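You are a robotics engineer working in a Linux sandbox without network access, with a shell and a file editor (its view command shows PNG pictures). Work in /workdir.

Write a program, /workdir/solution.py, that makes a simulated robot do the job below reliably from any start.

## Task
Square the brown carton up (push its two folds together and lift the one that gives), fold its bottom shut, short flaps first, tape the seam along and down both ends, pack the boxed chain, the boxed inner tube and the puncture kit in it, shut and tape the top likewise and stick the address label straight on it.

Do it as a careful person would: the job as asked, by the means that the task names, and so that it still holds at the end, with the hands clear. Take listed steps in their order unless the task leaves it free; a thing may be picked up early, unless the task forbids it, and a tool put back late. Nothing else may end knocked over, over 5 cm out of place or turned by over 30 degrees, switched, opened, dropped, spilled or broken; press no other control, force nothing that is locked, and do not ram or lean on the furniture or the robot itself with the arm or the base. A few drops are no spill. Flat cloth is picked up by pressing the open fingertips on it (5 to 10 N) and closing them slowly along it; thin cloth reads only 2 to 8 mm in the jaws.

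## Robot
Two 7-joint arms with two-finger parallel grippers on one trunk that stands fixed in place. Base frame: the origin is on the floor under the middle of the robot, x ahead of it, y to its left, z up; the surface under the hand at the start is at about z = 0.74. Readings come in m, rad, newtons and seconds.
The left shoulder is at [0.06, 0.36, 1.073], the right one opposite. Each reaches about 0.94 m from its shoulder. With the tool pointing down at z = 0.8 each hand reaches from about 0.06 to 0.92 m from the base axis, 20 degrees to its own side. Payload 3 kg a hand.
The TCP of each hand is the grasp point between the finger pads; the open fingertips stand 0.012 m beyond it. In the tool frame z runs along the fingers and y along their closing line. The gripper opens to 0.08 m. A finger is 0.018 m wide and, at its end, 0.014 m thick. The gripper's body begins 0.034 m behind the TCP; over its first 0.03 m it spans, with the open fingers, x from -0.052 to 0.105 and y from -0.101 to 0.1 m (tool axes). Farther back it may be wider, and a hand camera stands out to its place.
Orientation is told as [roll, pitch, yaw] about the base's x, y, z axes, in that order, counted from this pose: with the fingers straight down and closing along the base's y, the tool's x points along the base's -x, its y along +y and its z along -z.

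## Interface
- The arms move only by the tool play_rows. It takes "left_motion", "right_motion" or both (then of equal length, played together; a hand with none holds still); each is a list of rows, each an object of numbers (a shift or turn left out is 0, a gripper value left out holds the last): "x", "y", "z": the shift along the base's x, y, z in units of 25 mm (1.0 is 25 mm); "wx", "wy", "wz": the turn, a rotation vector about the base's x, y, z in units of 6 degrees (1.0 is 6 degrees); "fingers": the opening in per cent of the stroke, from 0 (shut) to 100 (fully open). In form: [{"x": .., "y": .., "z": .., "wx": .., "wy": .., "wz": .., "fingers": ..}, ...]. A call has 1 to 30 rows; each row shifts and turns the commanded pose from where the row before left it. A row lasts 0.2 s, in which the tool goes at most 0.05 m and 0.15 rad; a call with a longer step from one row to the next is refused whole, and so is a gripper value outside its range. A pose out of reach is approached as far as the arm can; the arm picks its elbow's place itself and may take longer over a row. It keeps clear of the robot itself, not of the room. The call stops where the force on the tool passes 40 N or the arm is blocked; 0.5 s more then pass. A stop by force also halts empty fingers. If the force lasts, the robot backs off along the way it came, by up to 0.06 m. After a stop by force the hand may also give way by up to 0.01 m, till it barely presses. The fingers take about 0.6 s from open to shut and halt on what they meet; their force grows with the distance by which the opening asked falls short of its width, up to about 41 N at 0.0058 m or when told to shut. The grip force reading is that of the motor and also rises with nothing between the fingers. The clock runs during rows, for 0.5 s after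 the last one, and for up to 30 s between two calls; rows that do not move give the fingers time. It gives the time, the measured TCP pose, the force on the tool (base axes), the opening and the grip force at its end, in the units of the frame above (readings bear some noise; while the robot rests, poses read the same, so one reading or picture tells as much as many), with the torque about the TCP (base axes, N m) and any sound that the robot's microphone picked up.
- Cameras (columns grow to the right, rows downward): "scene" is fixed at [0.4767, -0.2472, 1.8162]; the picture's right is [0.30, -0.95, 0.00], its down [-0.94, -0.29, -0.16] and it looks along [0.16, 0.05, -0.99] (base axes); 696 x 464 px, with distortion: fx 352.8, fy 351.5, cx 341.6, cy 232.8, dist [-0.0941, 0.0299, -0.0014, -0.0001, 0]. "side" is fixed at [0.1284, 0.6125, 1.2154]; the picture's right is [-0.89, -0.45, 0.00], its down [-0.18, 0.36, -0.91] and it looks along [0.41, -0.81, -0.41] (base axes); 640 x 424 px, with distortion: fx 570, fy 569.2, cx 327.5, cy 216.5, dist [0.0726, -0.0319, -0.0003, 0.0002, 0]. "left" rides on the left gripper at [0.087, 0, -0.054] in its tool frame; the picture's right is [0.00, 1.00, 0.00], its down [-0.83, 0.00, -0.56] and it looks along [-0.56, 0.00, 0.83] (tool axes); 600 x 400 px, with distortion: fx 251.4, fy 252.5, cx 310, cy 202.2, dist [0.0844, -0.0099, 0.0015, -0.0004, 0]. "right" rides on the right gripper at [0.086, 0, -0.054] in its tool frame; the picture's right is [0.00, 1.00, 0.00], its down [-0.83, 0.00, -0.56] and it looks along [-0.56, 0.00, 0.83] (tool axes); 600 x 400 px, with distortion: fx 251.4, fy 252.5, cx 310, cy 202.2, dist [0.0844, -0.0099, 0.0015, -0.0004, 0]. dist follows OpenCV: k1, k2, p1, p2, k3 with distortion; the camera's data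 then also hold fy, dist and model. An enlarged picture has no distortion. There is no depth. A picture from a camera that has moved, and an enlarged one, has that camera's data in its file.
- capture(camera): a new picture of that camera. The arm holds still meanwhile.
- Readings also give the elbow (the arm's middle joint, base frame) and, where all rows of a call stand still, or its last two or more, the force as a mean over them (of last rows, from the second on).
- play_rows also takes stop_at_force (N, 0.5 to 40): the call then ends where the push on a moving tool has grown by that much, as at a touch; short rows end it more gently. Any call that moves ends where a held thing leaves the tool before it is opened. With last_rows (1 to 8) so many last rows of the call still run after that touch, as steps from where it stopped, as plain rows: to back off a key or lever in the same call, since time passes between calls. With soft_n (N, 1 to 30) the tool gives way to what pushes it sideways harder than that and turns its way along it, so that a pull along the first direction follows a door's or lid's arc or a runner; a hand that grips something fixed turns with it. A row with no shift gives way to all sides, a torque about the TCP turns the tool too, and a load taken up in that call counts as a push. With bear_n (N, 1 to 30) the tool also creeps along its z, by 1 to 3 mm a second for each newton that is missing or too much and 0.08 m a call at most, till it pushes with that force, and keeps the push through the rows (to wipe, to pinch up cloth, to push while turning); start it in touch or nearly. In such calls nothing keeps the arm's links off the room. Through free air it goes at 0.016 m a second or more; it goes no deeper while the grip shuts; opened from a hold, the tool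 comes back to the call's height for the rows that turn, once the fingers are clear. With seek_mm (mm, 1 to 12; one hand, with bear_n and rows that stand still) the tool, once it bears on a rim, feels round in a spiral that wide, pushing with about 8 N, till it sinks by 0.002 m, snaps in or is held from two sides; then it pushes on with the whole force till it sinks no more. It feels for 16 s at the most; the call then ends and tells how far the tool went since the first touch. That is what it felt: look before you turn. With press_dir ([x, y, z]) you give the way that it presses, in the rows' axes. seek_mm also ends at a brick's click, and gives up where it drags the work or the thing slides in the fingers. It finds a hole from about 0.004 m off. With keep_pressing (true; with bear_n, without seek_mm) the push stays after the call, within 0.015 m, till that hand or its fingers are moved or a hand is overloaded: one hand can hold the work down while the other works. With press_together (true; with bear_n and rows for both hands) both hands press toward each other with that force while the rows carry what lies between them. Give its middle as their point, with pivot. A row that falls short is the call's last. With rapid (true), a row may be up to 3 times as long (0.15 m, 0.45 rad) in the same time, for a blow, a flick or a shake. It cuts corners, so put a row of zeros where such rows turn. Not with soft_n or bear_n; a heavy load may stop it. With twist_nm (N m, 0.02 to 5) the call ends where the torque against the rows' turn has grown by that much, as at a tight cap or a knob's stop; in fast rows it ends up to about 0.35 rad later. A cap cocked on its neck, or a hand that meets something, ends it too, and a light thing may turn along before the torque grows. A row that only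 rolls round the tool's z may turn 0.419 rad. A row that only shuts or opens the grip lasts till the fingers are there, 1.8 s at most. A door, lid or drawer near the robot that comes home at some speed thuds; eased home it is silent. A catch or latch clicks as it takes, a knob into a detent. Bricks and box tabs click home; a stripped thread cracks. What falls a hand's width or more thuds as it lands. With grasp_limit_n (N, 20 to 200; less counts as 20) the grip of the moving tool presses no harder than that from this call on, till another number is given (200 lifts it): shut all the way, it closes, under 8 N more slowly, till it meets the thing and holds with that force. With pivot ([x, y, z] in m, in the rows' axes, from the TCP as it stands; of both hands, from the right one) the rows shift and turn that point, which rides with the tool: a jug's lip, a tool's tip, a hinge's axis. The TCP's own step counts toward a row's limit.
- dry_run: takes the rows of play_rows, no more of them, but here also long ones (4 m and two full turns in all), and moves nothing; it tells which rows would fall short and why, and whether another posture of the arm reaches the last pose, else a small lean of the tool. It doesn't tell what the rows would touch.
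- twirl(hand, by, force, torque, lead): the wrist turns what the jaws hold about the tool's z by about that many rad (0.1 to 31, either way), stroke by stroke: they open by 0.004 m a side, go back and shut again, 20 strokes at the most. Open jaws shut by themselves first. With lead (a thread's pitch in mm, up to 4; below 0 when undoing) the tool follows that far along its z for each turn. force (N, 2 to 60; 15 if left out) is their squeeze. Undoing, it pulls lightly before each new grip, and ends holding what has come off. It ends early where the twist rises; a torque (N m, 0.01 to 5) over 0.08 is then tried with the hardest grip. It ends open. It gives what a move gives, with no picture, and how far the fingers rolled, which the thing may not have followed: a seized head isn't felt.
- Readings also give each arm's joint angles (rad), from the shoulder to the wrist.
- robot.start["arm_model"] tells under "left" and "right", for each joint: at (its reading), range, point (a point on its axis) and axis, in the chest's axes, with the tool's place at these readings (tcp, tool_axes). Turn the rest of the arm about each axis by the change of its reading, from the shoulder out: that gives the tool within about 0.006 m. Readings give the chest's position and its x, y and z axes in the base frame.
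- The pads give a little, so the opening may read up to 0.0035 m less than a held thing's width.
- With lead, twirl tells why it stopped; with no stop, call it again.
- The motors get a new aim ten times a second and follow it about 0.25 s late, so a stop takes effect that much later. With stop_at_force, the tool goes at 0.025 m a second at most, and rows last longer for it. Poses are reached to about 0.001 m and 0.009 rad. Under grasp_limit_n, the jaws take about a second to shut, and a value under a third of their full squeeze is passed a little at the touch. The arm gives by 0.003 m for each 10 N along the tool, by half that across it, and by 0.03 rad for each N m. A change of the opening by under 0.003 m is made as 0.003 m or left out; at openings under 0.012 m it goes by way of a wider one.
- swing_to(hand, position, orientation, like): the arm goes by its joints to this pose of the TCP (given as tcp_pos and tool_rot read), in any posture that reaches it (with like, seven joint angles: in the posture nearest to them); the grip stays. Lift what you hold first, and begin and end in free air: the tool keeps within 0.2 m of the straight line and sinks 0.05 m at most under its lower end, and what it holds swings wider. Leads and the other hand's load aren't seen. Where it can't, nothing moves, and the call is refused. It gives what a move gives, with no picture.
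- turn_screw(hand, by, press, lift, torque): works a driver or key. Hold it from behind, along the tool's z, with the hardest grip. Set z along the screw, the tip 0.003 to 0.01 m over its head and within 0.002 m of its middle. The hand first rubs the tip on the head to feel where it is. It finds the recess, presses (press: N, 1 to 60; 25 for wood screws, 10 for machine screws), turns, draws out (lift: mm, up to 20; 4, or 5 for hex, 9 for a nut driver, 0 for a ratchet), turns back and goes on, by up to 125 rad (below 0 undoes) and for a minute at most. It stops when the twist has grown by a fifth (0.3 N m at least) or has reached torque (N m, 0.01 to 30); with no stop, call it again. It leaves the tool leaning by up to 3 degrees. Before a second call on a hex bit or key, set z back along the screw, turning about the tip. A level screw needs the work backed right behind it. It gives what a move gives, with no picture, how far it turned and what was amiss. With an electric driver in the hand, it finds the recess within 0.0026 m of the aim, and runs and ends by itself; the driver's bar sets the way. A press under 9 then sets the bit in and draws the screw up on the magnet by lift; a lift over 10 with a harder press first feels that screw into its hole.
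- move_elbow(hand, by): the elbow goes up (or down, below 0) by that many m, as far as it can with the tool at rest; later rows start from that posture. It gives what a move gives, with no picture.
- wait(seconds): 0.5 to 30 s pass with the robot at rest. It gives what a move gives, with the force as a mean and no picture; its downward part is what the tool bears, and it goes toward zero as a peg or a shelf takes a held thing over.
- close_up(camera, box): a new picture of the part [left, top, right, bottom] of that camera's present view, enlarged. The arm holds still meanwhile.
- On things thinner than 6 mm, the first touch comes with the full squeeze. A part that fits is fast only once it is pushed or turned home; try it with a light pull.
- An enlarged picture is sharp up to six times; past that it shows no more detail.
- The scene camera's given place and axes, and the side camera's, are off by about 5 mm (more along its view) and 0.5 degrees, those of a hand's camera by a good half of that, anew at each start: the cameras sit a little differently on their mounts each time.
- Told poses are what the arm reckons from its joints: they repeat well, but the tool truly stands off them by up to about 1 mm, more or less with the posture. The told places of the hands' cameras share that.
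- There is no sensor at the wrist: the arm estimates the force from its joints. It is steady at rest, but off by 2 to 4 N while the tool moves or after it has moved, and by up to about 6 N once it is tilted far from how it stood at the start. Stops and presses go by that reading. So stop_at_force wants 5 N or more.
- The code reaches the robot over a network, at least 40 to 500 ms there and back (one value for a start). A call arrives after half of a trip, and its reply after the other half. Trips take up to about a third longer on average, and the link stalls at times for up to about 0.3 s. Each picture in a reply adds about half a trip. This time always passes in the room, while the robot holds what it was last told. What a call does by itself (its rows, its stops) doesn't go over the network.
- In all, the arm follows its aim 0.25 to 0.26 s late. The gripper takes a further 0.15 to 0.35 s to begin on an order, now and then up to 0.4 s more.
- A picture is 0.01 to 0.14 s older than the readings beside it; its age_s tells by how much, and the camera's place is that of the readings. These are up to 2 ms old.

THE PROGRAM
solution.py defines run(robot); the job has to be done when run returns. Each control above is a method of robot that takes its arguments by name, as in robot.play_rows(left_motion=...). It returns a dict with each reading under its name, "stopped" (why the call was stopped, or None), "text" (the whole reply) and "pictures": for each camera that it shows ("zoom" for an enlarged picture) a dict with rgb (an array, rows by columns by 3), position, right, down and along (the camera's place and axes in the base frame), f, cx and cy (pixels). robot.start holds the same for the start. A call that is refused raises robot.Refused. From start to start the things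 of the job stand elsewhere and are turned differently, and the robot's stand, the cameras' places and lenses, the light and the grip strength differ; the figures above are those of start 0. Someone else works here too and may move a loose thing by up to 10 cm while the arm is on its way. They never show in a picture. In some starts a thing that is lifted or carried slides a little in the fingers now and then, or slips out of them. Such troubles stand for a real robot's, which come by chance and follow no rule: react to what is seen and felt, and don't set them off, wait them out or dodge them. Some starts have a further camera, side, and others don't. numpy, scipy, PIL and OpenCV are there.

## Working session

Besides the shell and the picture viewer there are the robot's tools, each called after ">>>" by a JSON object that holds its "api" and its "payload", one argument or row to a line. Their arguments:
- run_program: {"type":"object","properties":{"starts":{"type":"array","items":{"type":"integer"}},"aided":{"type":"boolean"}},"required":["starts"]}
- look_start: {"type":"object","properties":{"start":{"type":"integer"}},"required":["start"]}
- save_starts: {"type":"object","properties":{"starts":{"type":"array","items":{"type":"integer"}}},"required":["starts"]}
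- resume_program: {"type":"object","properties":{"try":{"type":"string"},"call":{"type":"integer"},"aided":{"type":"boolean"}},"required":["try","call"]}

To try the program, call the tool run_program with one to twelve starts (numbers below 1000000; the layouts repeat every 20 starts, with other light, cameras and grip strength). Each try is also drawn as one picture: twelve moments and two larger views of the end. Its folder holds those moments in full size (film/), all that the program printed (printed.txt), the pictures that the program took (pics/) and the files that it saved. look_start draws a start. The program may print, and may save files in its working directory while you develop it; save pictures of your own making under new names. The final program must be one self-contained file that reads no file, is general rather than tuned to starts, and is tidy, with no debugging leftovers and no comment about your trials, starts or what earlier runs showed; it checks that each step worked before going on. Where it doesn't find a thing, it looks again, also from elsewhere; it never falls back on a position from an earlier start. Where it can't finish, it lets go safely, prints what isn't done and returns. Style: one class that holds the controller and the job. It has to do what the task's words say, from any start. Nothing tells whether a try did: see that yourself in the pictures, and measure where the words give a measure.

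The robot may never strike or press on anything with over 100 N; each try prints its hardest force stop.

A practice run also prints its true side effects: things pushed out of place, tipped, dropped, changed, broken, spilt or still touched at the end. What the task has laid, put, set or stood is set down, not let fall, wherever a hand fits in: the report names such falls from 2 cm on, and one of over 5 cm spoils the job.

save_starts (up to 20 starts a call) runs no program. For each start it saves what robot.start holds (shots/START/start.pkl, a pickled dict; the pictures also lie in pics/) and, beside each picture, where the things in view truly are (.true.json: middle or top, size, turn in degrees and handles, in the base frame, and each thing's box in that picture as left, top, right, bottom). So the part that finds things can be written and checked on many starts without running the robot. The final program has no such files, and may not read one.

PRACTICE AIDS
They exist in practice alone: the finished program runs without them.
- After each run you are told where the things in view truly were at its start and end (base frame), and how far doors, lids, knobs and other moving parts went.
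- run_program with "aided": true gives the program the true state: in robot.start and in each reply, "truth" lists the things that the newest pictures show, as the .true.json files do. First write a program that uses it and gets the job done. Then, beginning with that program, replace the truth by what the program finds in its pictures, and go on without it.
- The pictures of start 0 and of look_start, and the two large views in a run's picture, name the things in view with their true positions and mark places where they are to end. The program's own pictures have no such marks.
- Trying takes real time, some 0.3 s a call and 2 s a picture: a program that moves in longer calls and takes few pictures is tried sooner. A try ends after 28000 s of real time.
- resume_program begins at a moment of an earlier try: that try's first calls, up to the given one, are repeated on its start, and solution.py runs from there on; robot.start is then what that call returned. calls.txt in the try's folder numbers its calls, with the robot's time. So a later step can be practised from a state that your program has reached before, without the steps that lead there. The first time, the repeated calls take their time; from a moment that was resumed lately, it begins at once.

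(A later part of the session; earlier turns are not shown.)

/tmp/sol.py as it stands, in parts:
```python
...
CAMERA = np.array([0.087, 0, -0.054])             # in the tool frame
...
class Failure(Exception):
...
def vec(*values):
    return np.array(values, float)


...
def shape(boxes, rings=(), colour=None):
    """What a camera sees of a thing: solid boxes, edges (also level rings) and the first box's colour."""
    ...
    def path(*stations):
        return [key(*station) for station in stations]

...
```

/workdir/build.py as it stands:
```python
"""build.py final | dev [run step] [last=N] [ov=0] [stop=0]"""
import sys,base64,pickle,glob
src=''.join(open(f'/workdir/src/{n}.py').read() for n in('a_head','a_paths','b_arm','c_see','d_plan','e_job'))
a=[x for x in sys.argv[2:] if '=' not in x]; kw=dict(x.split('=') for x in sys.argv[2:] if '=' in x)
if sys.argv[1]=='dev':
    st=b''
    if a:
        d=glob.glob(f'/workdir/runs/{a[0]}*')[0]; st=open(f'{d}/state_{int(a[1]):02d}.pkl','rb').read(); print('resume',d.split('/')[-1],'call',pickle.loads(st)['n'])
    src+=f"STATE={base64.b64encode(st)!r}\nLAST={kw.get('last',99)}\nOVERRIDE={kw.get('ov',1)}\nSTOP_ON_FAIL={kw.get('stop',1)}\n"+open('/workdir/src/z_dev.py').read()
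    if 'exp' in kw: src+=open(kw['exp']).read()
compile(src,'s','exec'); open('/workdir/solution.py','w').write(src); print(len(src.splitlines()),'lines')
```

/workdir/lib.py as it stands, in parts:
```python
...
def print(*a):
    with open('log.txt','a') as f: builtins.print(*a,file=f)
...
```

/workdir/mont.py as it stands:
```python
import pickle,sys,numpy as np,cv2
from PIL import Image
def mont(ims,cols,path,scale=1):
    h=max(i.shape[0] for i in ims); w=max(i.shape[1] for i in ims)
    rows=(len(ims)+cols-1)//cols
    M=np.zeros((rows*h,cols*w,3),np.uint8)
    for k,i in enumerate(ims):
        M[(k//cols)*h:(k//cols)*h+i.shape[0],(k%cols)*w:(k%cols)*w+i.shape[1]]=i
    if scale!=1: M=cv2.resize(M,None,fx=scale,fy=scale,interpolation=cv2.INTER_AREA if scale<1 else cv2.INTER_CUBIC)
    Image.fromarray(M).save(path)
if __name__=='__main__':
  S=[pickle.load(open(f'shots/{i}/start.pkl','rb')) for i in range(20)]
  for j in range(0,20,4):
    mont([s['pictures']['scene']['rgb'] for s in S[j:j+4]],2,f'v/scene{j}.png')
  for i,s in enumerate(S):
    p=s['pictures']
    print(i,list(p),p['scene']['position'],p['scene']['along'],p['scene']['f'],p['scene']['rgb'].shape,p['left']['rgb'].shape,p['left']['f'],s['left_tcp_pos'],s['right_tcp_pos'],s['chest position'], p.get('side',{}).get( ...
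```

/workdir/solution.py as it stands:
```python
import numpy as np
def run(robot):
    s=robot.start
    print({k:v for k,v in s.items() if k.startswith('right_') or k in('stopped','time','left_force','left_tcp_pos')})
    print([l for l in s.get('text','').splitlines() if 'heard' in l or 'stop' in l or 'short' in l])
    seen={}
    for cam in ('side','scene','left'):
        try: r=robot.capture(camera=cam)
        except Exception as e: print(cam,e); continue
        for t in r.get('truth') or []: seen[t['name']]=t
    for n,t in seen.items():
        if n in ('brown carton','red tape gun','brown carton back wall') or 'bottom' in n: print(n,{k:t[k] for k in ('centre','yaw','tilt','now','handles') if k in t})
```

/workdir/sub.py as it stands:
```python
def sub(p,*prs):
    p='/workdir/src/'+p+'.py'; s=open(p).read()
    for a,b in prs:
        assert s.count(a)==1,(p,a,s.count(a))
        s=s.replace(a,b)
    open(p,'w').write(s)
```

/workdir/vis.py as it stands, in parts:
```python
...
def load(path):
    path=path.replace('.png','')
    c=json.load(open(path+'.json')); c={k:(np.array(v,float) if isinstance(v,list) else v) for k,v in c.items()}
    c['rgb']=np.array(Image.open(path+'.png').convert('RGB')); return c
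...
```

```bash
cd /workdir && cat > sag2.py <<'E'
import sys,pickle,numpy as np
sys.path.insert(0,'/tmp')
from sol import *
from PIL import Image
D=pickle.load(open('/tmp/sag.pkl','rb'))
def view(x):
    j=x['j']; rgb=np.array(Image.open(x['f']).convert('RGB'))
    lens=np.array([[j['f'],0,j['cx']],[0,j['fy'],j['cy']],[0,0,1.]])
    maps=cv2.initUndistortRectifyMap(lens,vec(*j['dist']),None,lens,rgb.shape[1::-1],cv2.CV_32F)
    return cv2.remap(rgb,*maps,cv2.INTER_CUBIC),lens
A=np.array([[0,1,0],[-.829,0,-.559],[-.559,0,.829]]).T
for x in D:
    rgb,lens=view(x)
    rows=np.arange(20,240,4); light=np.log(cv2.GaussianBlur(rgb,(0,0),1.5)[rows]+12.0)
    red=np.gradient(light[...,0]-light[...,1],axis=1)[:,40:-40]
    E=[];mis=0;C=[]
    for c in (red.argmax(1)+40,red.argmin(1)+40):
        s,o=siegelslopes(c,rows); E.append(vec(-1,s,o)); mis=max(mis,np.median(abs(s*rows+o-c))); C.append(c)
    way=A@np.linalg.solve(lens,np.cross(*E)); x['vp']=math.degrees(math.atan(-way[2]/way[0])); x['mis']=mis
    for r in (50,120):
        l,rr=(e[1]*r+e[2] for e in E)
        depth=lens[0,0]*.022/(rr-l); p=CAMERA+A@(np.linalg.solve(lens,vec((l+rr)/2,r,1))*depth)
        x[f'p{r}']=p; x[f'w{r}']=math.degrees(math.atan2(-p[2],p[0])-math.asin(.013/math.hypot(p[0],p[2])))
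    x['true']=None if x['tilt'] is None else x['tilt']-90-x['roll']; x['C']=C
pickle.dump(D,open('/tmp/sag2.pkl','wb'))
K=[x for x in D if x['true'] is not None]
t=np.array([x['true'] for x in K])
for k in ('vp','w50','w120'):
    v=np.array([x[k] for x in K]); print(k,'fit',np.round(np.polyfit(t,v,1),2),'err sd',np.std(v-t).round(2),'range',(v-t).min().round(1),(v-t).max().round(1))
print(np.round(np.mean([x['p50'] for x in K],0),4),np.round(np.mean([x['p120'] for x in K],0),4))
for x in D:
    if abs(x['vp'])>2.8 or abs(x['w50'])>3 or x['mis']>2 or '082_start300' in x['f']: print(x['f'][5:],'true',None if x['true'] is None else round(x['true'],1),'vp %.1f w50 %.1f w120 %.1f mis %.1f'%(x['vp'],x['w50'],x['w120'],x['mis']))
E
python3 sag2.py
```

```text
vp fit [ 0.87 -0.23] err sd 1.17 range -4.3 3.0
w50 fit [ 0.78 -0.77] err sd 2.44 range -6.0 4.5
w120 fit [ 0.78 -0.87] err sd 2.74 range -6.6 5.0
[ 0.0849 -0.0003 -0.0131] [ 0.0753 -0.0003 -0.013 ]
070_start20/pics/135_right.png true 3.5 vp 2.7 w50 3.1 w120 3.1 mis 0.7
070_start20/pics/336_right.png true 7.0 vp 6.3 w50 7.3 w120 7.4 mis 1.1
070_start20/pics/341_right.png true 7.7 vp 7.9 w50 8.2 w120 8.2 mis 1.0
070_start22/pics/116_right.png true 0.6 vp 0.6 w50 -3.3 w120 -3.9 mis 0.5
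070_start22/pics/121_right.png true 0.6 vp 0.3 w50 -3.3 w120 -3.9 mis 0.6
070_start24/pics/134_right.png true 0.7 vp 0.7 w50 3.9 w120 4.2 mis 0.8
070_start24/pics/139_right.png true 0.5 vp 1.6 w50 4.1 w120 4.4 mis 1.0
070_start24/pics/345_right.png true 0.5 vp 0.5 w50 3.6 w120 4.0 mis 1.1
070_start25/pics/137_right.png true 0.7 vp 0.8 w50 3.2 w120 3.5 mis 0.9
070_start25/pics/376_right.png true 2.0 vp 2.1 w50 3.7 w120 3.8 mis 0.7
070_start28/pics/117_right.png true 4.8 vp 4.3 w50 -0.9 w120 -1.6 mis 0.6
070_start28/pics/122_right.png true 4.7 vp 3.7 w50 -0.8 w120 -1.4 mis 0.8
070_start28/pics/368_right.png true 0.7 vp -1.8 w50 -5.3 w120 -5.8 mis 0.7
070_start28/pics/373_right.png true 0.7 vp -1.5 w50 -4.6 w120 -5.1 mis 0.8
070_start31/pics/143_right.png true -0.2 vp -0.6 w50 -3.9 w120 -4.4 mis 0.8
070_start31/pics/148_right.png true -0.4 vp -2.1 w50 -4.2 w120 -4.5 mis 1.1
072_start26/pics/357_right.png true 0.9 vp 1.6 w50 3.8 w120 4.0 mis 0.8
072_start27/pics/354_right.png true 0.4 vp 3.4 w50 -1.8 w120 -2.6 mis 0.7
072_start33/pics/122_right.png true 0.5 vp 0.2 w50 -3.2 w120 -3.7 mis 0.7
072_start33/pics/127_right.png true 0.4 vp 1.0 w50 -3.1 w120 -3.7 mis 1.3
072_start38/pics/146_right.png true 0.3 vp 2.5 w50 -3.3 w120 -4.1 mis 0.8
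072_start38/pics/337_right.png true 0.6 vp 0.6 w50 -3.7 w120 -4.4 mis 0.7
072_start38/pics/342_right.png true 0.4 vp -1.0 w50 -3.3 w120 -3.6 mis 1.0
072_start39/pics/360_right.png true 0.3 vp 0.8 w50 3.8 w120 4.1 mis 0.7
072_start39/pics/365_right.png true 1.4 vp 1.9 w50 4.7 w120 5.0 mis 0.8
075_start100/pics/137_right.png true None vp 2.9 w50 4.7 w120 4.8 mis 0.8
075_start100/pics/339_right.png true None vp 3.0 w50 5.0 w120 5.2 mis 1.3
075_start103/pics/375_right.png true None vp 3.0 w50 2.8 w120 2.7 mis 0.7
075_start105/pics/135_right.png true None vp -0.5 w50 -3.7 w120 -4.2 mis 0.5
075_start105/pics/140_right.png true None vp -0.6 w50 -3.9 w120 -4.5 mis 0.7
075_start105/pics/373_right.png true None vp -0.8 w50 -3.8 w120 -4.2 mis 0.7
075_start105/pics/378_right.png true None vp 0.0 w50 -3.4 w120 -3.9 mis 0.5
075_start108/pics/325_right.png true None vp -1.2 w50 -3.7 w120 -4.0 mis 1.0
075_start108/pics/330_right.png true None vp -0.7 w50 -3.6 w120 -4.0 mis 0.5
075_start115/pics/133_right.png true None vp 2.7 w50 3.9 w120 4.0 mis 0.8
075_start115/pics/383_right.png true None vp 2.0 w50 3.8 w120 4.0 mis 1.0
075_start117/pics/352_right.png true None vp 2.4 w50 3.7 w120 3.8 mis 0.6
078_start105/pics/135_right.png true 3.7 vp 3.5 w50 0.4 w120 -0.0 mis 0.5
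078_start105/pics/140_right.png true 4.0 vp 4.5 w50 0.5 w120 -0.1 mis 0.9
078_start125/pics/138_right.png true -0.1 vp 0.6 w50 4.4 w120 4.8 mis 0.9
078_start125/pics/144_right.png true -0.3 vp -0.4 w50 4.0 w120 4.5 mis 0.9
078_start125/pics/353_right.png true 0.6 vp 0.7 w50 4.9 w120 5.4 mis 0.5
078_start125/pics/358_right.png true 1.3 vp 0.1 w50 5.7 w120 6.3 mis 0.9
081_start105/pics/134_right.png true 0.7 vp -0.7 w50 -3.9 w120 -4.4 mis 0.6
081_start105/pics/139_right.png true 0.5 vp -0.2 w50 -4.0 w120 -4.5 mis 0.8
081_start201/pics/371_right.png true 4.3 vp 4.7 w50 5.5 w120 5.6 mis 0.7
081_start201/pics/376_right.png true 4.7 vp 5.3 w50 6.0 w120 6.0 mis 0.8
081_start201/pics/436_right.png true 2.3 vp 3.4 w50 3.2 w120 3.1 mis 0.5
081_start206/pics/139_right.png true 0.8 vp -0.3 w50 -4.1 w120 -4.7 mis 0.7
081_start206/pics/145_right.png true 0.5 vp -0.1 w50 -4.4 w120 -5.1 mis 1.4
081_start206/pics/353_right.png true 0.5 vp -0.2 w50 -3.5 w120 -4.0 mis 0.9
081_start206/pics/358_right.png true 0.3 vp 2.0 w50 -3.3 w120 -4.1 mis 0.6
081_start207/pics/369_right.png true 1.7 vp 3.2 w50 -0.1 w120 -0.5 mis 0.8
081_start213/pics/139_right.png true 1.4 vp -1.0 w50 4.2 w120 4.7 mis 2.5
081_start213/pics/338_right.png true 0.4 vp -1.9 w50 2.1 w120 2.6 mis 2.2
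081_start214/pics/148_right.png true 2.6 vp 1.2 w50 3.1 w120 3.3 mis 1.2
081_start216/pics/336_right.png true 0.3 vp 0.5 w50 3.1 w120 3.4 mis 0.7
082_start300/pics/130_right.png true None vp -0.9 w50 -2.1 w120 -2.3 mis 1.3
082_start300/pics/135_right.png true None vp -4.6 w50 -2.2 w120 -1.9 mis 3.6
082_start300/pics/267_right.png true None vp -0.7 w50 -2.7 w120 -3.0 mis 2.0
082_start300/pics/273_right.png true None vp 0.7 w50 -1.4 w120 -1.7 mis 0.7
082_start300/pics/467_right.png true None vp 1.7 w50 -1.9 w120 -2.5 mis 1.6
082_start300/pics/472_right.png true None vp 2.6 w50 -1.1 w120 -1.5 mis 0.7
082_start301/pics/349_right.png true None vp 3.9 w50 1.0 w120 0.6 mis 0.6
082_start303/pics/156_right.png true None vp 0.1 w50 4.8 w120 5.3 mis 0.7
082_start303/pics/161_right.png true None vp 0.6 w50 4.6 w120 5.0 mis 0.9
082_start303/pics/356_right.png true None vp 0.1 w50 4.9 w120 5.3 mis 1.0
082_start303/pics/361_right.png true None vp 1.4 w50 5.1 w120 5.4 mis 0.8
082_start304/pics/139_right.png true None vp 4.2 w50 7.1 w120 7.4 mis 1.0
082_start304/pics/351_right.png true None vp 4.7 w50 5.0 w120 5.0 mis 0.5
082_start305/pics/134_right.png true None vp 1.6 w50 3.0 w120 3.2 mis 0.9
082_start305/pics/339_right.png true None vp 1.5 w50 3.6 w120 3.8 mis 1.0
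082_start305/pics/344_right.png true None vp 0.8 w50 4.0 w120 4.3 mis 1.0
082_start306/pics/355_right.png true None vp 3.1 w50 -2.1 w120 -2.8 mis 0.8
082_start306/pics/360_right.png true None vp 4.3 w50 -0.4 w120 -1.0 mis 1.0
082_start308/pics/120_right.png true None vp 3.7 w50 4.9 w120 5.0 mis 0.6
083_start300/pics/137_right.png true 2.7 vp -0.9 w50 -0.5 w120 -0.4 mis 3.3
```

```bash
cd /workdir && cat > sag3.py <<'E'
import sys,pickle,numpy as np
sys.path.insert(0,'/tmp')
from sol import *
from PIL import Image
from mont import mont
exec(open('sag2.py').read().split("for x in D:")[0].split("from PIL import Image")[1])
D=pickle.load(open('/tmp/sag2.pkl','rb')); ims=[]
for x in D:
    if any(k in x['f'] for k in ('082_start300/pics/135','083_start300/pics/137','081_start213/pics/139','072_start27/pics/354')):
        rgb=view(x)[0].copy()
        for c in x['C']:
            for r,cc in zip(np.arange(20,240,4),c): rgb[r,cc]=(0,255,0)
        ims.append(cv2.resize(rgb[:260,200:440],None,fx=1.3*2,fy=1.3*2,interpolation=cv2.INTER_NEAREST))
mont(ims,2,'v/a.png',1)
E
python3 sag3.py
```

```text
(no output)
```

View /workdir/v/a.png

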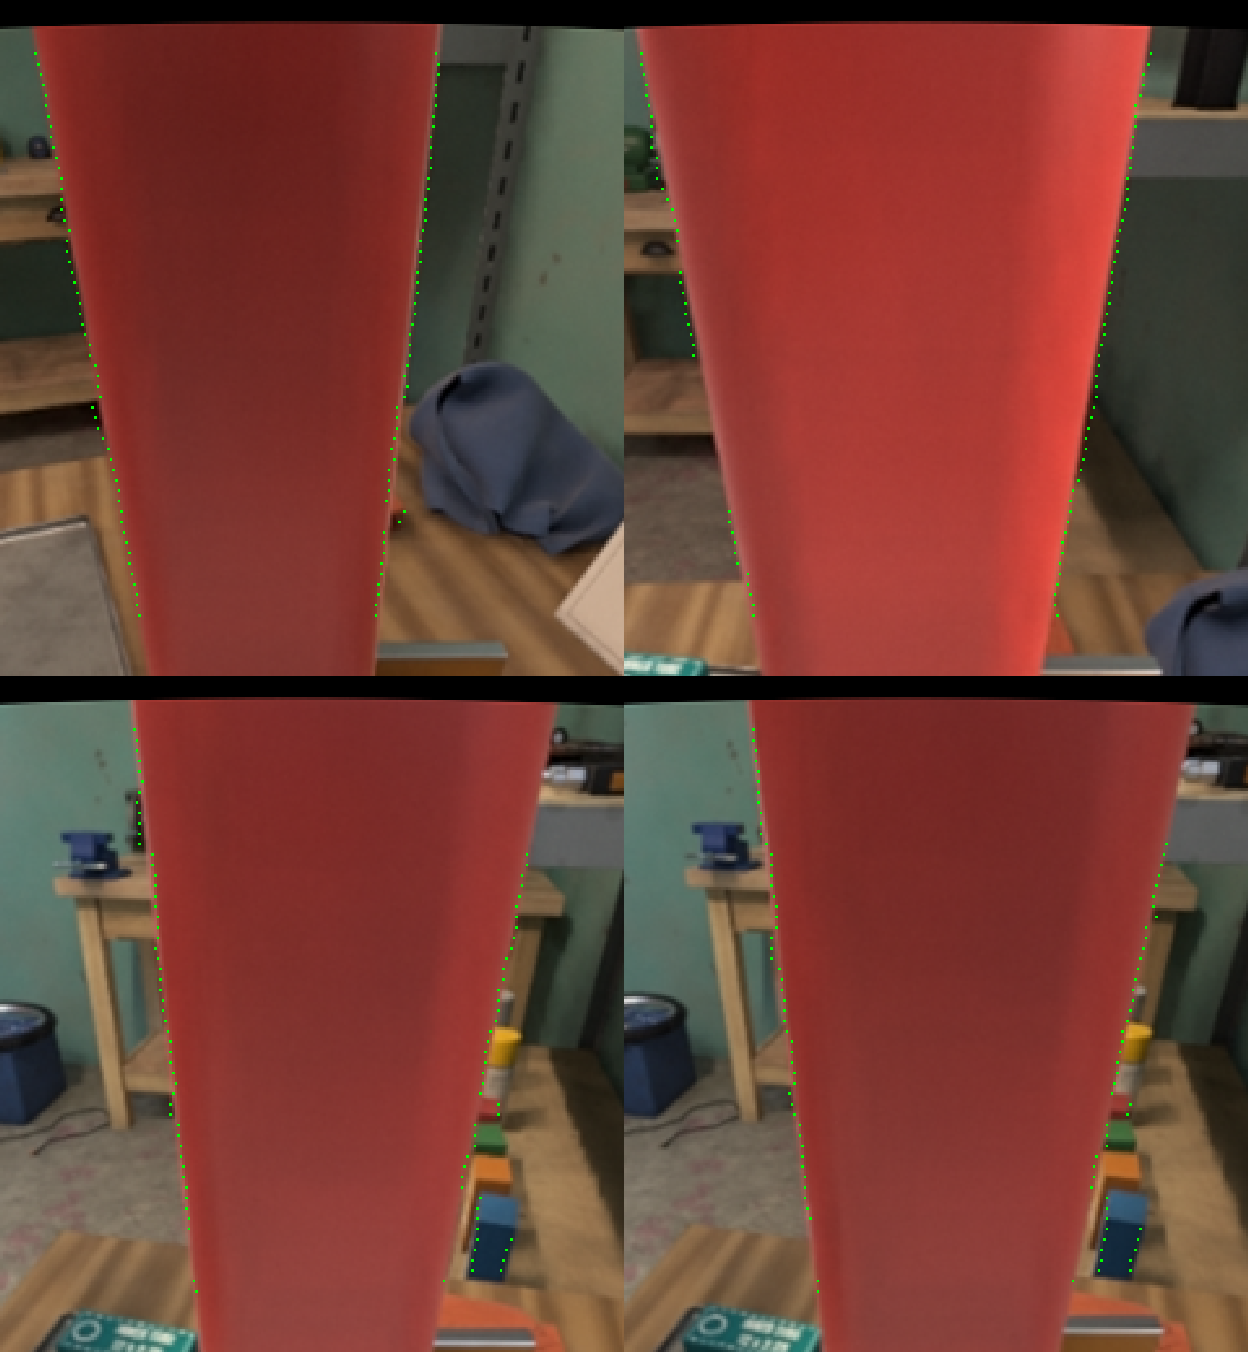

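```bash
cd /workdir && grep -n "sag" src/*.py | head -50 && cat sag2.py
```

```text
src/a_paths.py:133:def gun_hold(sag):
src/a_paths.py:135:    return down(0) @ rot(Y, -sag)
src/a_paths.py:138:def taping(stance, sag=0.0, twist=17.0, slide=0.0):
src/a_paths.py:142:    sag and slide tell how far the gun has turned in the jaws and slid out of them.
src/a_paths.py:150:        return {"right": (grip, rot(Y, roll) @ axes @ gun_hold(sag), None)}
src/e_job.py:350:    def measure_sag(self, otherwise):
src/e_job.py:363:        sag = math.degrees(math.atan(-way[2] / way[0]))
src/e_job.py:364:        if misfit > 4 or not -8 < sag < GUN_SAG:
src/e_job.py:365:            sag = otherwise
src/e_job.py:366:        elif -3 < sag < 1.5:                           # no more than the picture's noise
src/e_job.py:367:            sag = 0.0
src/e_job.py:368:        self.load["right"] = GUN, (GUN_GRIP, gun_hold(sag))
src/e_job.py:369:        return sag
src/e_job.py:414:        sag = self.measure_sag(GUN_SAG)
src/e_job.py:417:        place = self.feel_far_wall(taping(stance, sag).far_end)
src/e_job.py:418:        self.move(taping(stance, sag, twist).rise, place, 0.005, 0.06)
src/e_job.py:420:        self.move(taping(stance, sag, twist, slide).corner, place, 0.005, 0.06)
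src/e_job.py:421:        sag = self.measure_sag(sag)
src/e_job.py:422:        self.move(taping(stance, sag, twist, slide).landing, place, 0.005, 0.06)
src/e_job.py:425:        paths = taping(stance, sag, twist, slide)
src/z_dev.py:96:    def measure_sag(self, o):
src/z_dev.py:97:        h = CartonPacker.measure_sag(self, o); log('   sag', round(h, 1), 'true', self.truth.get('red tape gun', {}).get('tilt'), 'grip', self.now['right_gripper_force']); return h
import sys,pickle,numpy as np
sys.path.insert(0,'/tmp')
from sol import *
from PIL import Image
D=pickle.load(open('/tmp/sag.pkl','rb'))
def view(x):
    j=x['j']; rgb=np.array(Image.open(x['f']).convert('RGB'))
    lens=np.array([[j['f'],0,j['cx']],[0,j['fy'],j['cy']],[0,0,1.]])
    maps=cv2.initUndistortRectifyMap(lens,vec(*j['dist']),None,lens,rgb.shape[1::-1],cv2.CV_32F)
    return cv2.remap(rgb,*maps,cv2.INTER_CUBIC),lens
A=np.array([[0,1,0],[-.829,0,-.559],[-.559,0,.829]]).T
for x in D:
    rgb,lens=view(x)
    rows=np.arange(20,240,4); light=np.log(cv2.GaussianBlur(rgb,(0,0),1.5)[rows]+12.0)
    red=np.gradient(light[...,0]-light[...,1],axis=1)[:,40:-40]
    E=[];mis=0;C=[]
    for c in (red.argmax(1)+40,red.argmin(1)+40):
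        s,o=siegelslopes(c,rows); E.append(vec(-1,s,o)); mis=max(mis,np.median(abs(s*rows+o-c))); C.append(c)
    way=A@np.linalg.solve(lens,np.cross(*E)); x['vp']=math.degrees(math.atan(-way[2]/way[0])); x['mis']=mis
    for r in (50,120):
        l,rr=(e[1]*r+e[2] for e in E)
        depth=lens[0,0]*.022/(rr-l); p=CAMERA+A@(np.linalg.solve(lens,vec((l+rr)/2,r,1))*depth)
        x[f'p{r}']=p; x[f'w{r}']=math.degrees(math.atan2(-p[2],p[0])-math.asin(.013/math.hypot(p[0],p[2])))
    x['true']=None if x['tilt'] is None else x['tilt']-90-x['roll']; x['C']=C
pickle.dump(D,open('/tmp/sag2.pkl','wb'))
K=[x for x in D if x['true'] is not None]
t=np.array([x['true'] for x in K])
for k in ('vp','w50','w120'):
    v=np.array([x[k] for x in K]); print(k,'fit',np.round(np.polyfit(t,v,1),2),'err sd',np.std(v-t).round(2),'range',(v-t).min().round(1),(v-t).max().round(1))
print(np.round(np.mean([x['p50'] for x in K],0),4),np.round(np.mean([x['p120'] for x in K],0),4))
for x in D:
    if abs(x['vp'])>2.8 or abs(x['w50'])>3 or x['mis']>2 or '082_start300' in x['f']: print(x['f'][5:],'true',None if x['true'] is None else round(x['true'],1),'vp %.1f w50 %.1f w120 %.1f mis %.1f'%(x['vp'],x['w50'],x['w120'],x['mis']))
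```

```bash
cd /workdir && wc -l src/*.py && awk '/def measure_sag/,/^    def [a-z_]*\(/ && !/measure_sag/' src/e_job.py | head -90
```

```text
   307 src/a_head.py
   228 src/a_paths.py
   163 src/b_arm.py
   244 src/c_see.py
   145 src/d_plan.py
   679 src/e_job.py
   140 src/z_dev.py
  1906 total
    def measure_sag(self, otherwise):
        """See how far the gun has turned in the jaws, from where the edges of its handle meet in the picture."""
        if abs(self.gap("right") - 0.022) > 0.006:
            raise Failure("the tape gun has slipped")
        view, = self.photos(["right"])
        rows, edges, misfit = np.arange(20, 240, 4), [], 0.0
        light = np.log(cv2.GaussianBlur(view.rgb, (0, 0), 1.5)[rows] + 12.0)
        reddening = np.gradient(light[..., 0] - light[..., 1], axis=1)[:, 40:-40]
        for columns in (reddening.argmax(1) + 40, reddening.argmin(1) + 40):
            slope, offset = siegelslopes(columns, rows)
            edges.append(vec(-1, slope, offset))
            misfit = max(misfit, np.median(abs(slope * rows + offset - columns)))
        way = self.pose("right")[1].T @ view.axes @ np.linalg.solve(view.lens, np.cross(*edges))
        sag = math.degrees(math.atan(-way[2] / way[0]))
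        if misfit > 4 or not -8 < sag < GUN_SAG:
            sag = otherwise
        elif -3 < sag < 1.5:                           # no more than the picture's noise
            sag = 0.0
        self.load["right"] = GUN, (GUN_GRIP, gun_hold(sag))
        return sag

    def roller_lag(self):
```

```bash
cd /workdir && sed -n 300,480p src/e_job.py
```

```text
            self.move([raised(key, 0.15)], self.things[name], 0.03)
            if self.locate(name, hand):
                return False
            self.move([raised(key, 0.035)], self.things[name], 0.025)
            if last_look or self.stays(name, self.things[name], [hand]):
                break
        if self.move([key], self.things[name], stop_at_force=9) and self.pose(hand)[0][2] > TABLE + position[2] + 0.004:
            raise Failure(f"the fingers found no room beside the {name}")
        self.grip([hand], 0, limit)
        if abs(self.gap(hand) - width + 0.001) > 0.005:
            raise Failure(f"the {name} was missed")
        self.load[hand] = name, (position, axes)
        self.step({hand: Z * lift})
        return True

    def take_gun(self, lift):
        grasp = {"right": (GUN_GRIP, down(0), 0.05)}
        for _ in range(4):
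            self.travel(raised(grasp, 0.15), self.things[GUN])
            if self.take(GUN, grasp, 0.023, 30, lift):
                return
        raise Failure("the tape gun does not stay in its place")

    def put_down(self, hand, place):
        """Set down what a hand holds."""
        name, (position, axes) = self.load[hand]
        key, self.things[name] = {hand: (position, axes, None)}, place
        if np.linalg.norm(self.pose(hand)[0] - placed(place, key[hand])[0]) > 0.11:
            self.travel(raised(key, 0.03), place, speed=0.035)
        self.move([raised(key, 0.012)], place)
        self.move([raised(key, -0.006)], place, 0.004, stop_at_force=6)
        self.grip([hand], self.gap(hand) + 0.02)
        del self.load[hand]
        self.step({hand: Z * 0.06}, speed=0.025)

    def return_gun(self, attempt):
        """See that the gun lies in its old place, and put it there if not."""
        if attempt:
            self.search(GUN)
        for _ in range(3):
            self.travel({"right": (GUN_GRIP + Z * 0.15, down(0), 0.05)}, self.things[GUN])
            self.locate(GUN, "right")
            if apart(self.things[GUN], self.gun_home) < 0.03:
                return
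            self.make_room(work(carton_boxes(self.stance, self.angles), errand=self.gun_errand()), self.after_taping())
            self.travel(parked("left"))
            self.take_gun(0.015)
            self.put_down("right", self.gun_home)
        raise Failure("the tape gun is not back in its place")

    def measure_sag(self, otherwise):
        """See how far the gun has turned in the jaws, from where the edges of its handle meet in the picture."""
        if abs(self.gap("right") - 0.022) > 0.006:
            raise Failure("the tape gun has slipped")
        view, = self.photos(["right"])
        rows, edges, misfit = np.arange(20, 240, 4), [], 0.0
        light = np.log(cv2.GaussianBlur(view.rgb, (0, 0), 1.5)[rows] + 12.0)
        reddening = np.gradient(light[..., 0] - light[..., 1], axis=1)[:, 40:-40]
        for columns in (reddening.argmax(1) + 40, reddening.argmin(1) + 40):
            slope, offset = siegelslopes(columns, rows)
            edges.append(vec(-1, slope, offset))
            misfit = max(misfit, np.median(abs(slope * rows + offset - columns)))
        way = self.pose("right")[1].T @ view.axes @ np.linalg.solve(view.lens, np.cross(*edges))
        sag = math.degrees(math.atan(-way[2] / way[0]))
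        if misfit > 4 or not -8 < sag < GUN_SAG:
            sag = otherwise
        elif -3 < sag < 1.5:                           # no more than the picture's noise
            sag = 0.0
        self.load["right"] = GUN, (GUN_GRIP, gun_hold(sag))
        return sag

    def roller_lag(self):
        """How far the gun's roller stays behind where it was sent, along the carton's axes."""
        _, (grip, hold) = self.load["right"]
        there, sent = (p + axes @ hold.T @ (GUN_ROLLER - grip) for p, axes in (self.pose("right"), self.aim["right"]))
        return (there - sent) @ rot(Z, self.place[2])

    def feel_far_wall(self, path):
        """Touch the far end with the roller; gives the carton's place as felt."""
        place = self.place
        self.move(path[:2], place, 0.02)
        for _ in range(4):
            self.move(path[2:], place, 0.005)
            lag = self.roller_lag()[0]
            place = shifted(place, max(lag, 0) - 0.005)
            if lag > 0.002:
                return place
        raise Failure("the gun found no wall")

    def round_near_edge(self, path, place):
        """Bring the roller round the near edge, farther out if it hangs on it; gives the carton's place as felt."""
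        for _ in range(3):
            self.move(path, place, 0.006, 0.06)
            if self.roller_lag()[2] < 0.002:
                return place
            place = shifted(place, -0.006)
        raise Failure("the gun hangs on the near edge")

    def run_tape(self, attempt):
        """Run the tape up the far end, along the seam and down the near end, while the left hand holds the flaps."""
        def bridge(height, opening=None, aside=(0, 0)):
            return {"left": holding(aside[0] - 0.06, aside[1], top + height, rot(Y, -30) @ down(0), opening)}

        def steady(y, height):
            return {"left": holding(0, y, top + height, flank(1, 40))}

        stance, top = self.stance, HINGE[self.stance] + BOARD / 2
        self.make_room(self.taping_job(stance), self.after_taping())
        self.travel(key_at(self.place, bridge(0.08, STROKE)) | parked("right"))
        self.move([bridge(0.03, STROKE), bridge(-0.005, 0.062)], self.place, 0.008)
        self.take_gun(0.04)
        self.travel(taping(stance).far_end[0], self.place, top + 0.02, 0.025)
        self.lift_elbow("right")

        sag = self.measure_sag(GUN_SAG)
        twist = np.interp(self.now["right_gripper_force"], (16, 20, 30), (22, 17, 8)) + 2 * attempt
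        slide = 0.0004 * (twist - 3)
        place = self.feel_far_wall(taping(stance, sag).far_end)
        self.move(taping(stance, sag, twist).rise, place, 0.005, 0.06)
        place = shifted(place, -0.002)
        self.move(taping(stance, sag, twist, slide).corner, place, 0.005, 0.06)
        sag = self.measure_sag(sag)
        self.move(taping(stance, sag, twist, slide).landing, place, 0.005, 0.06)
        slide += np.clip(self.roller_lag()[2] - 0.004, -0.005, 0.01)

        paths = taping(stance, sag, twist, slide)
        self.expect(stance, self.place, (90, 90, 90, 90, self.angles[4]))
        self.move(paths.first_half, place, 0.009)
        self.move([bridge(0.03)], place, 0.01)
        self.move([bridge(0.06, aside=(-0.03, 0.17)), steady(0.17, 0.05), steady(0.06, 0.02)], place, 0.035, 0.14)
        self.move([steady(0.06, -0.006)], place, 0.006)
        self.move(paths.second_half, place, 0.012, 0.09)
        place = self.round_near_edge(paths.rounding, place)
        self.move(paths.descent, place, 0.005, 0.06)

        cuts = self.cuts
        for keys in (paths.cut[:2], *([key] for key in paths.cut[2:])):
            if self.cuts == cuts:
                self.move(keys, place, 0.006, 0.06)
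        self.move(paths.away, place, 0.02)
        self.move([steady(0.06, 0.03), steady(0.2, 0.13)], place, 0.025)
        self.move(paths.forward, place, 0.03, slack=0.1)
        self.put_down("right", self.gun_home)

    def after_taping(self):
        return self.turning_job() if self.stance == "inverted" else self.labelling_job()

    def is_taped(self):
        """Whether the tape shows all along the seam and well down both ends."""
        return self.tape_contrast(self.find_carton() + self.look_at_ends()).min() > 0.15

    def tape(self, attempt):
        if not (attempt and self.is_taped()):
            if attempt:
                self.search(GUN)
            self.run_tape(attempt)
            if not self.is_taped():
                raise Failure("the tape does not cover the seam and both ends")
        self.angles[:4] = 90

    def look_at_ends(self):
        middle, along = origin(self.place) + Z * (HINGE[self.stance] - 0.02), rot(Z, self.place[2]) @ X * LENGTH / 2
        self.travel({"left": lookout(middle - along, 145, 0.18, 0.22),
                     "right": lookout(middle + along, -55, 0.16, 0.17)}, slack=0.1)
        return self.photos()

    def band_contrast(self, view, line):
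        """For each point of a line on the carton, how much the colour there differs from that on both sides of it."""
        points = line[:, None] + np.outer(np.linspace(-0.06, 0.06, 61), Y)
        rgb, seen = self.sample(view, spread(self.place[None], points.reshape(-1, 3)).reshape(points.shape))
        warmth = cv2.blur(np.log((rgb[..., 0] + 8.0) / (rgb[..., 2] + 8.0)), (3, 1))
        shifts = [(np.minimum(abs(warmth[:, i - 6] - warmth[:, i - 18]), abs(warmth[:, i + 6] - warmth[:, i + 18]))
                   * seen[:, i - 18:i + 19].all(1)) for i in range(20, 41)]
        return max(shifts, key=np.sum)

    def tape_contrast(self, views):
        """How plainly the tape shows at points of the seam and the ends; the last two views are of the ends."""
        top, end = HINGE[self.stance] + BOARD / 2, (LENGTH + BOARD) / 2
        seam = np.array([(x, 0, top) for x in np.linspace(-0.095, 0.095, 20)])
        tails = [self.band_contrast(view, np.array([(s * end, 0, top - z) for z in (0.018, 0.024, 0.03)]))
                 for s, view in zip((-1, 1), views[-2:])]
```

```bash
cd /workdir && python3 - <<'E'
from sub import sub
sub('e_job',("""        elif -3 < sag < 1.5:                           # no more than the picture's noise
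""","""        elif sag < 1.5:                                # its weight turns it one way only: this is the picture's noise
"""))
E
python3 build.py final && awk 'length>120' solution.py; wc -l solution.py; python3 -c "import ast;ast.parse(open('solution.py').read())"; python3 -m pyflakes solution.py 2>/dev/null; cp solution.py /tmp/final_086.py
```

```text
1766 lines
1766 solution.py
```

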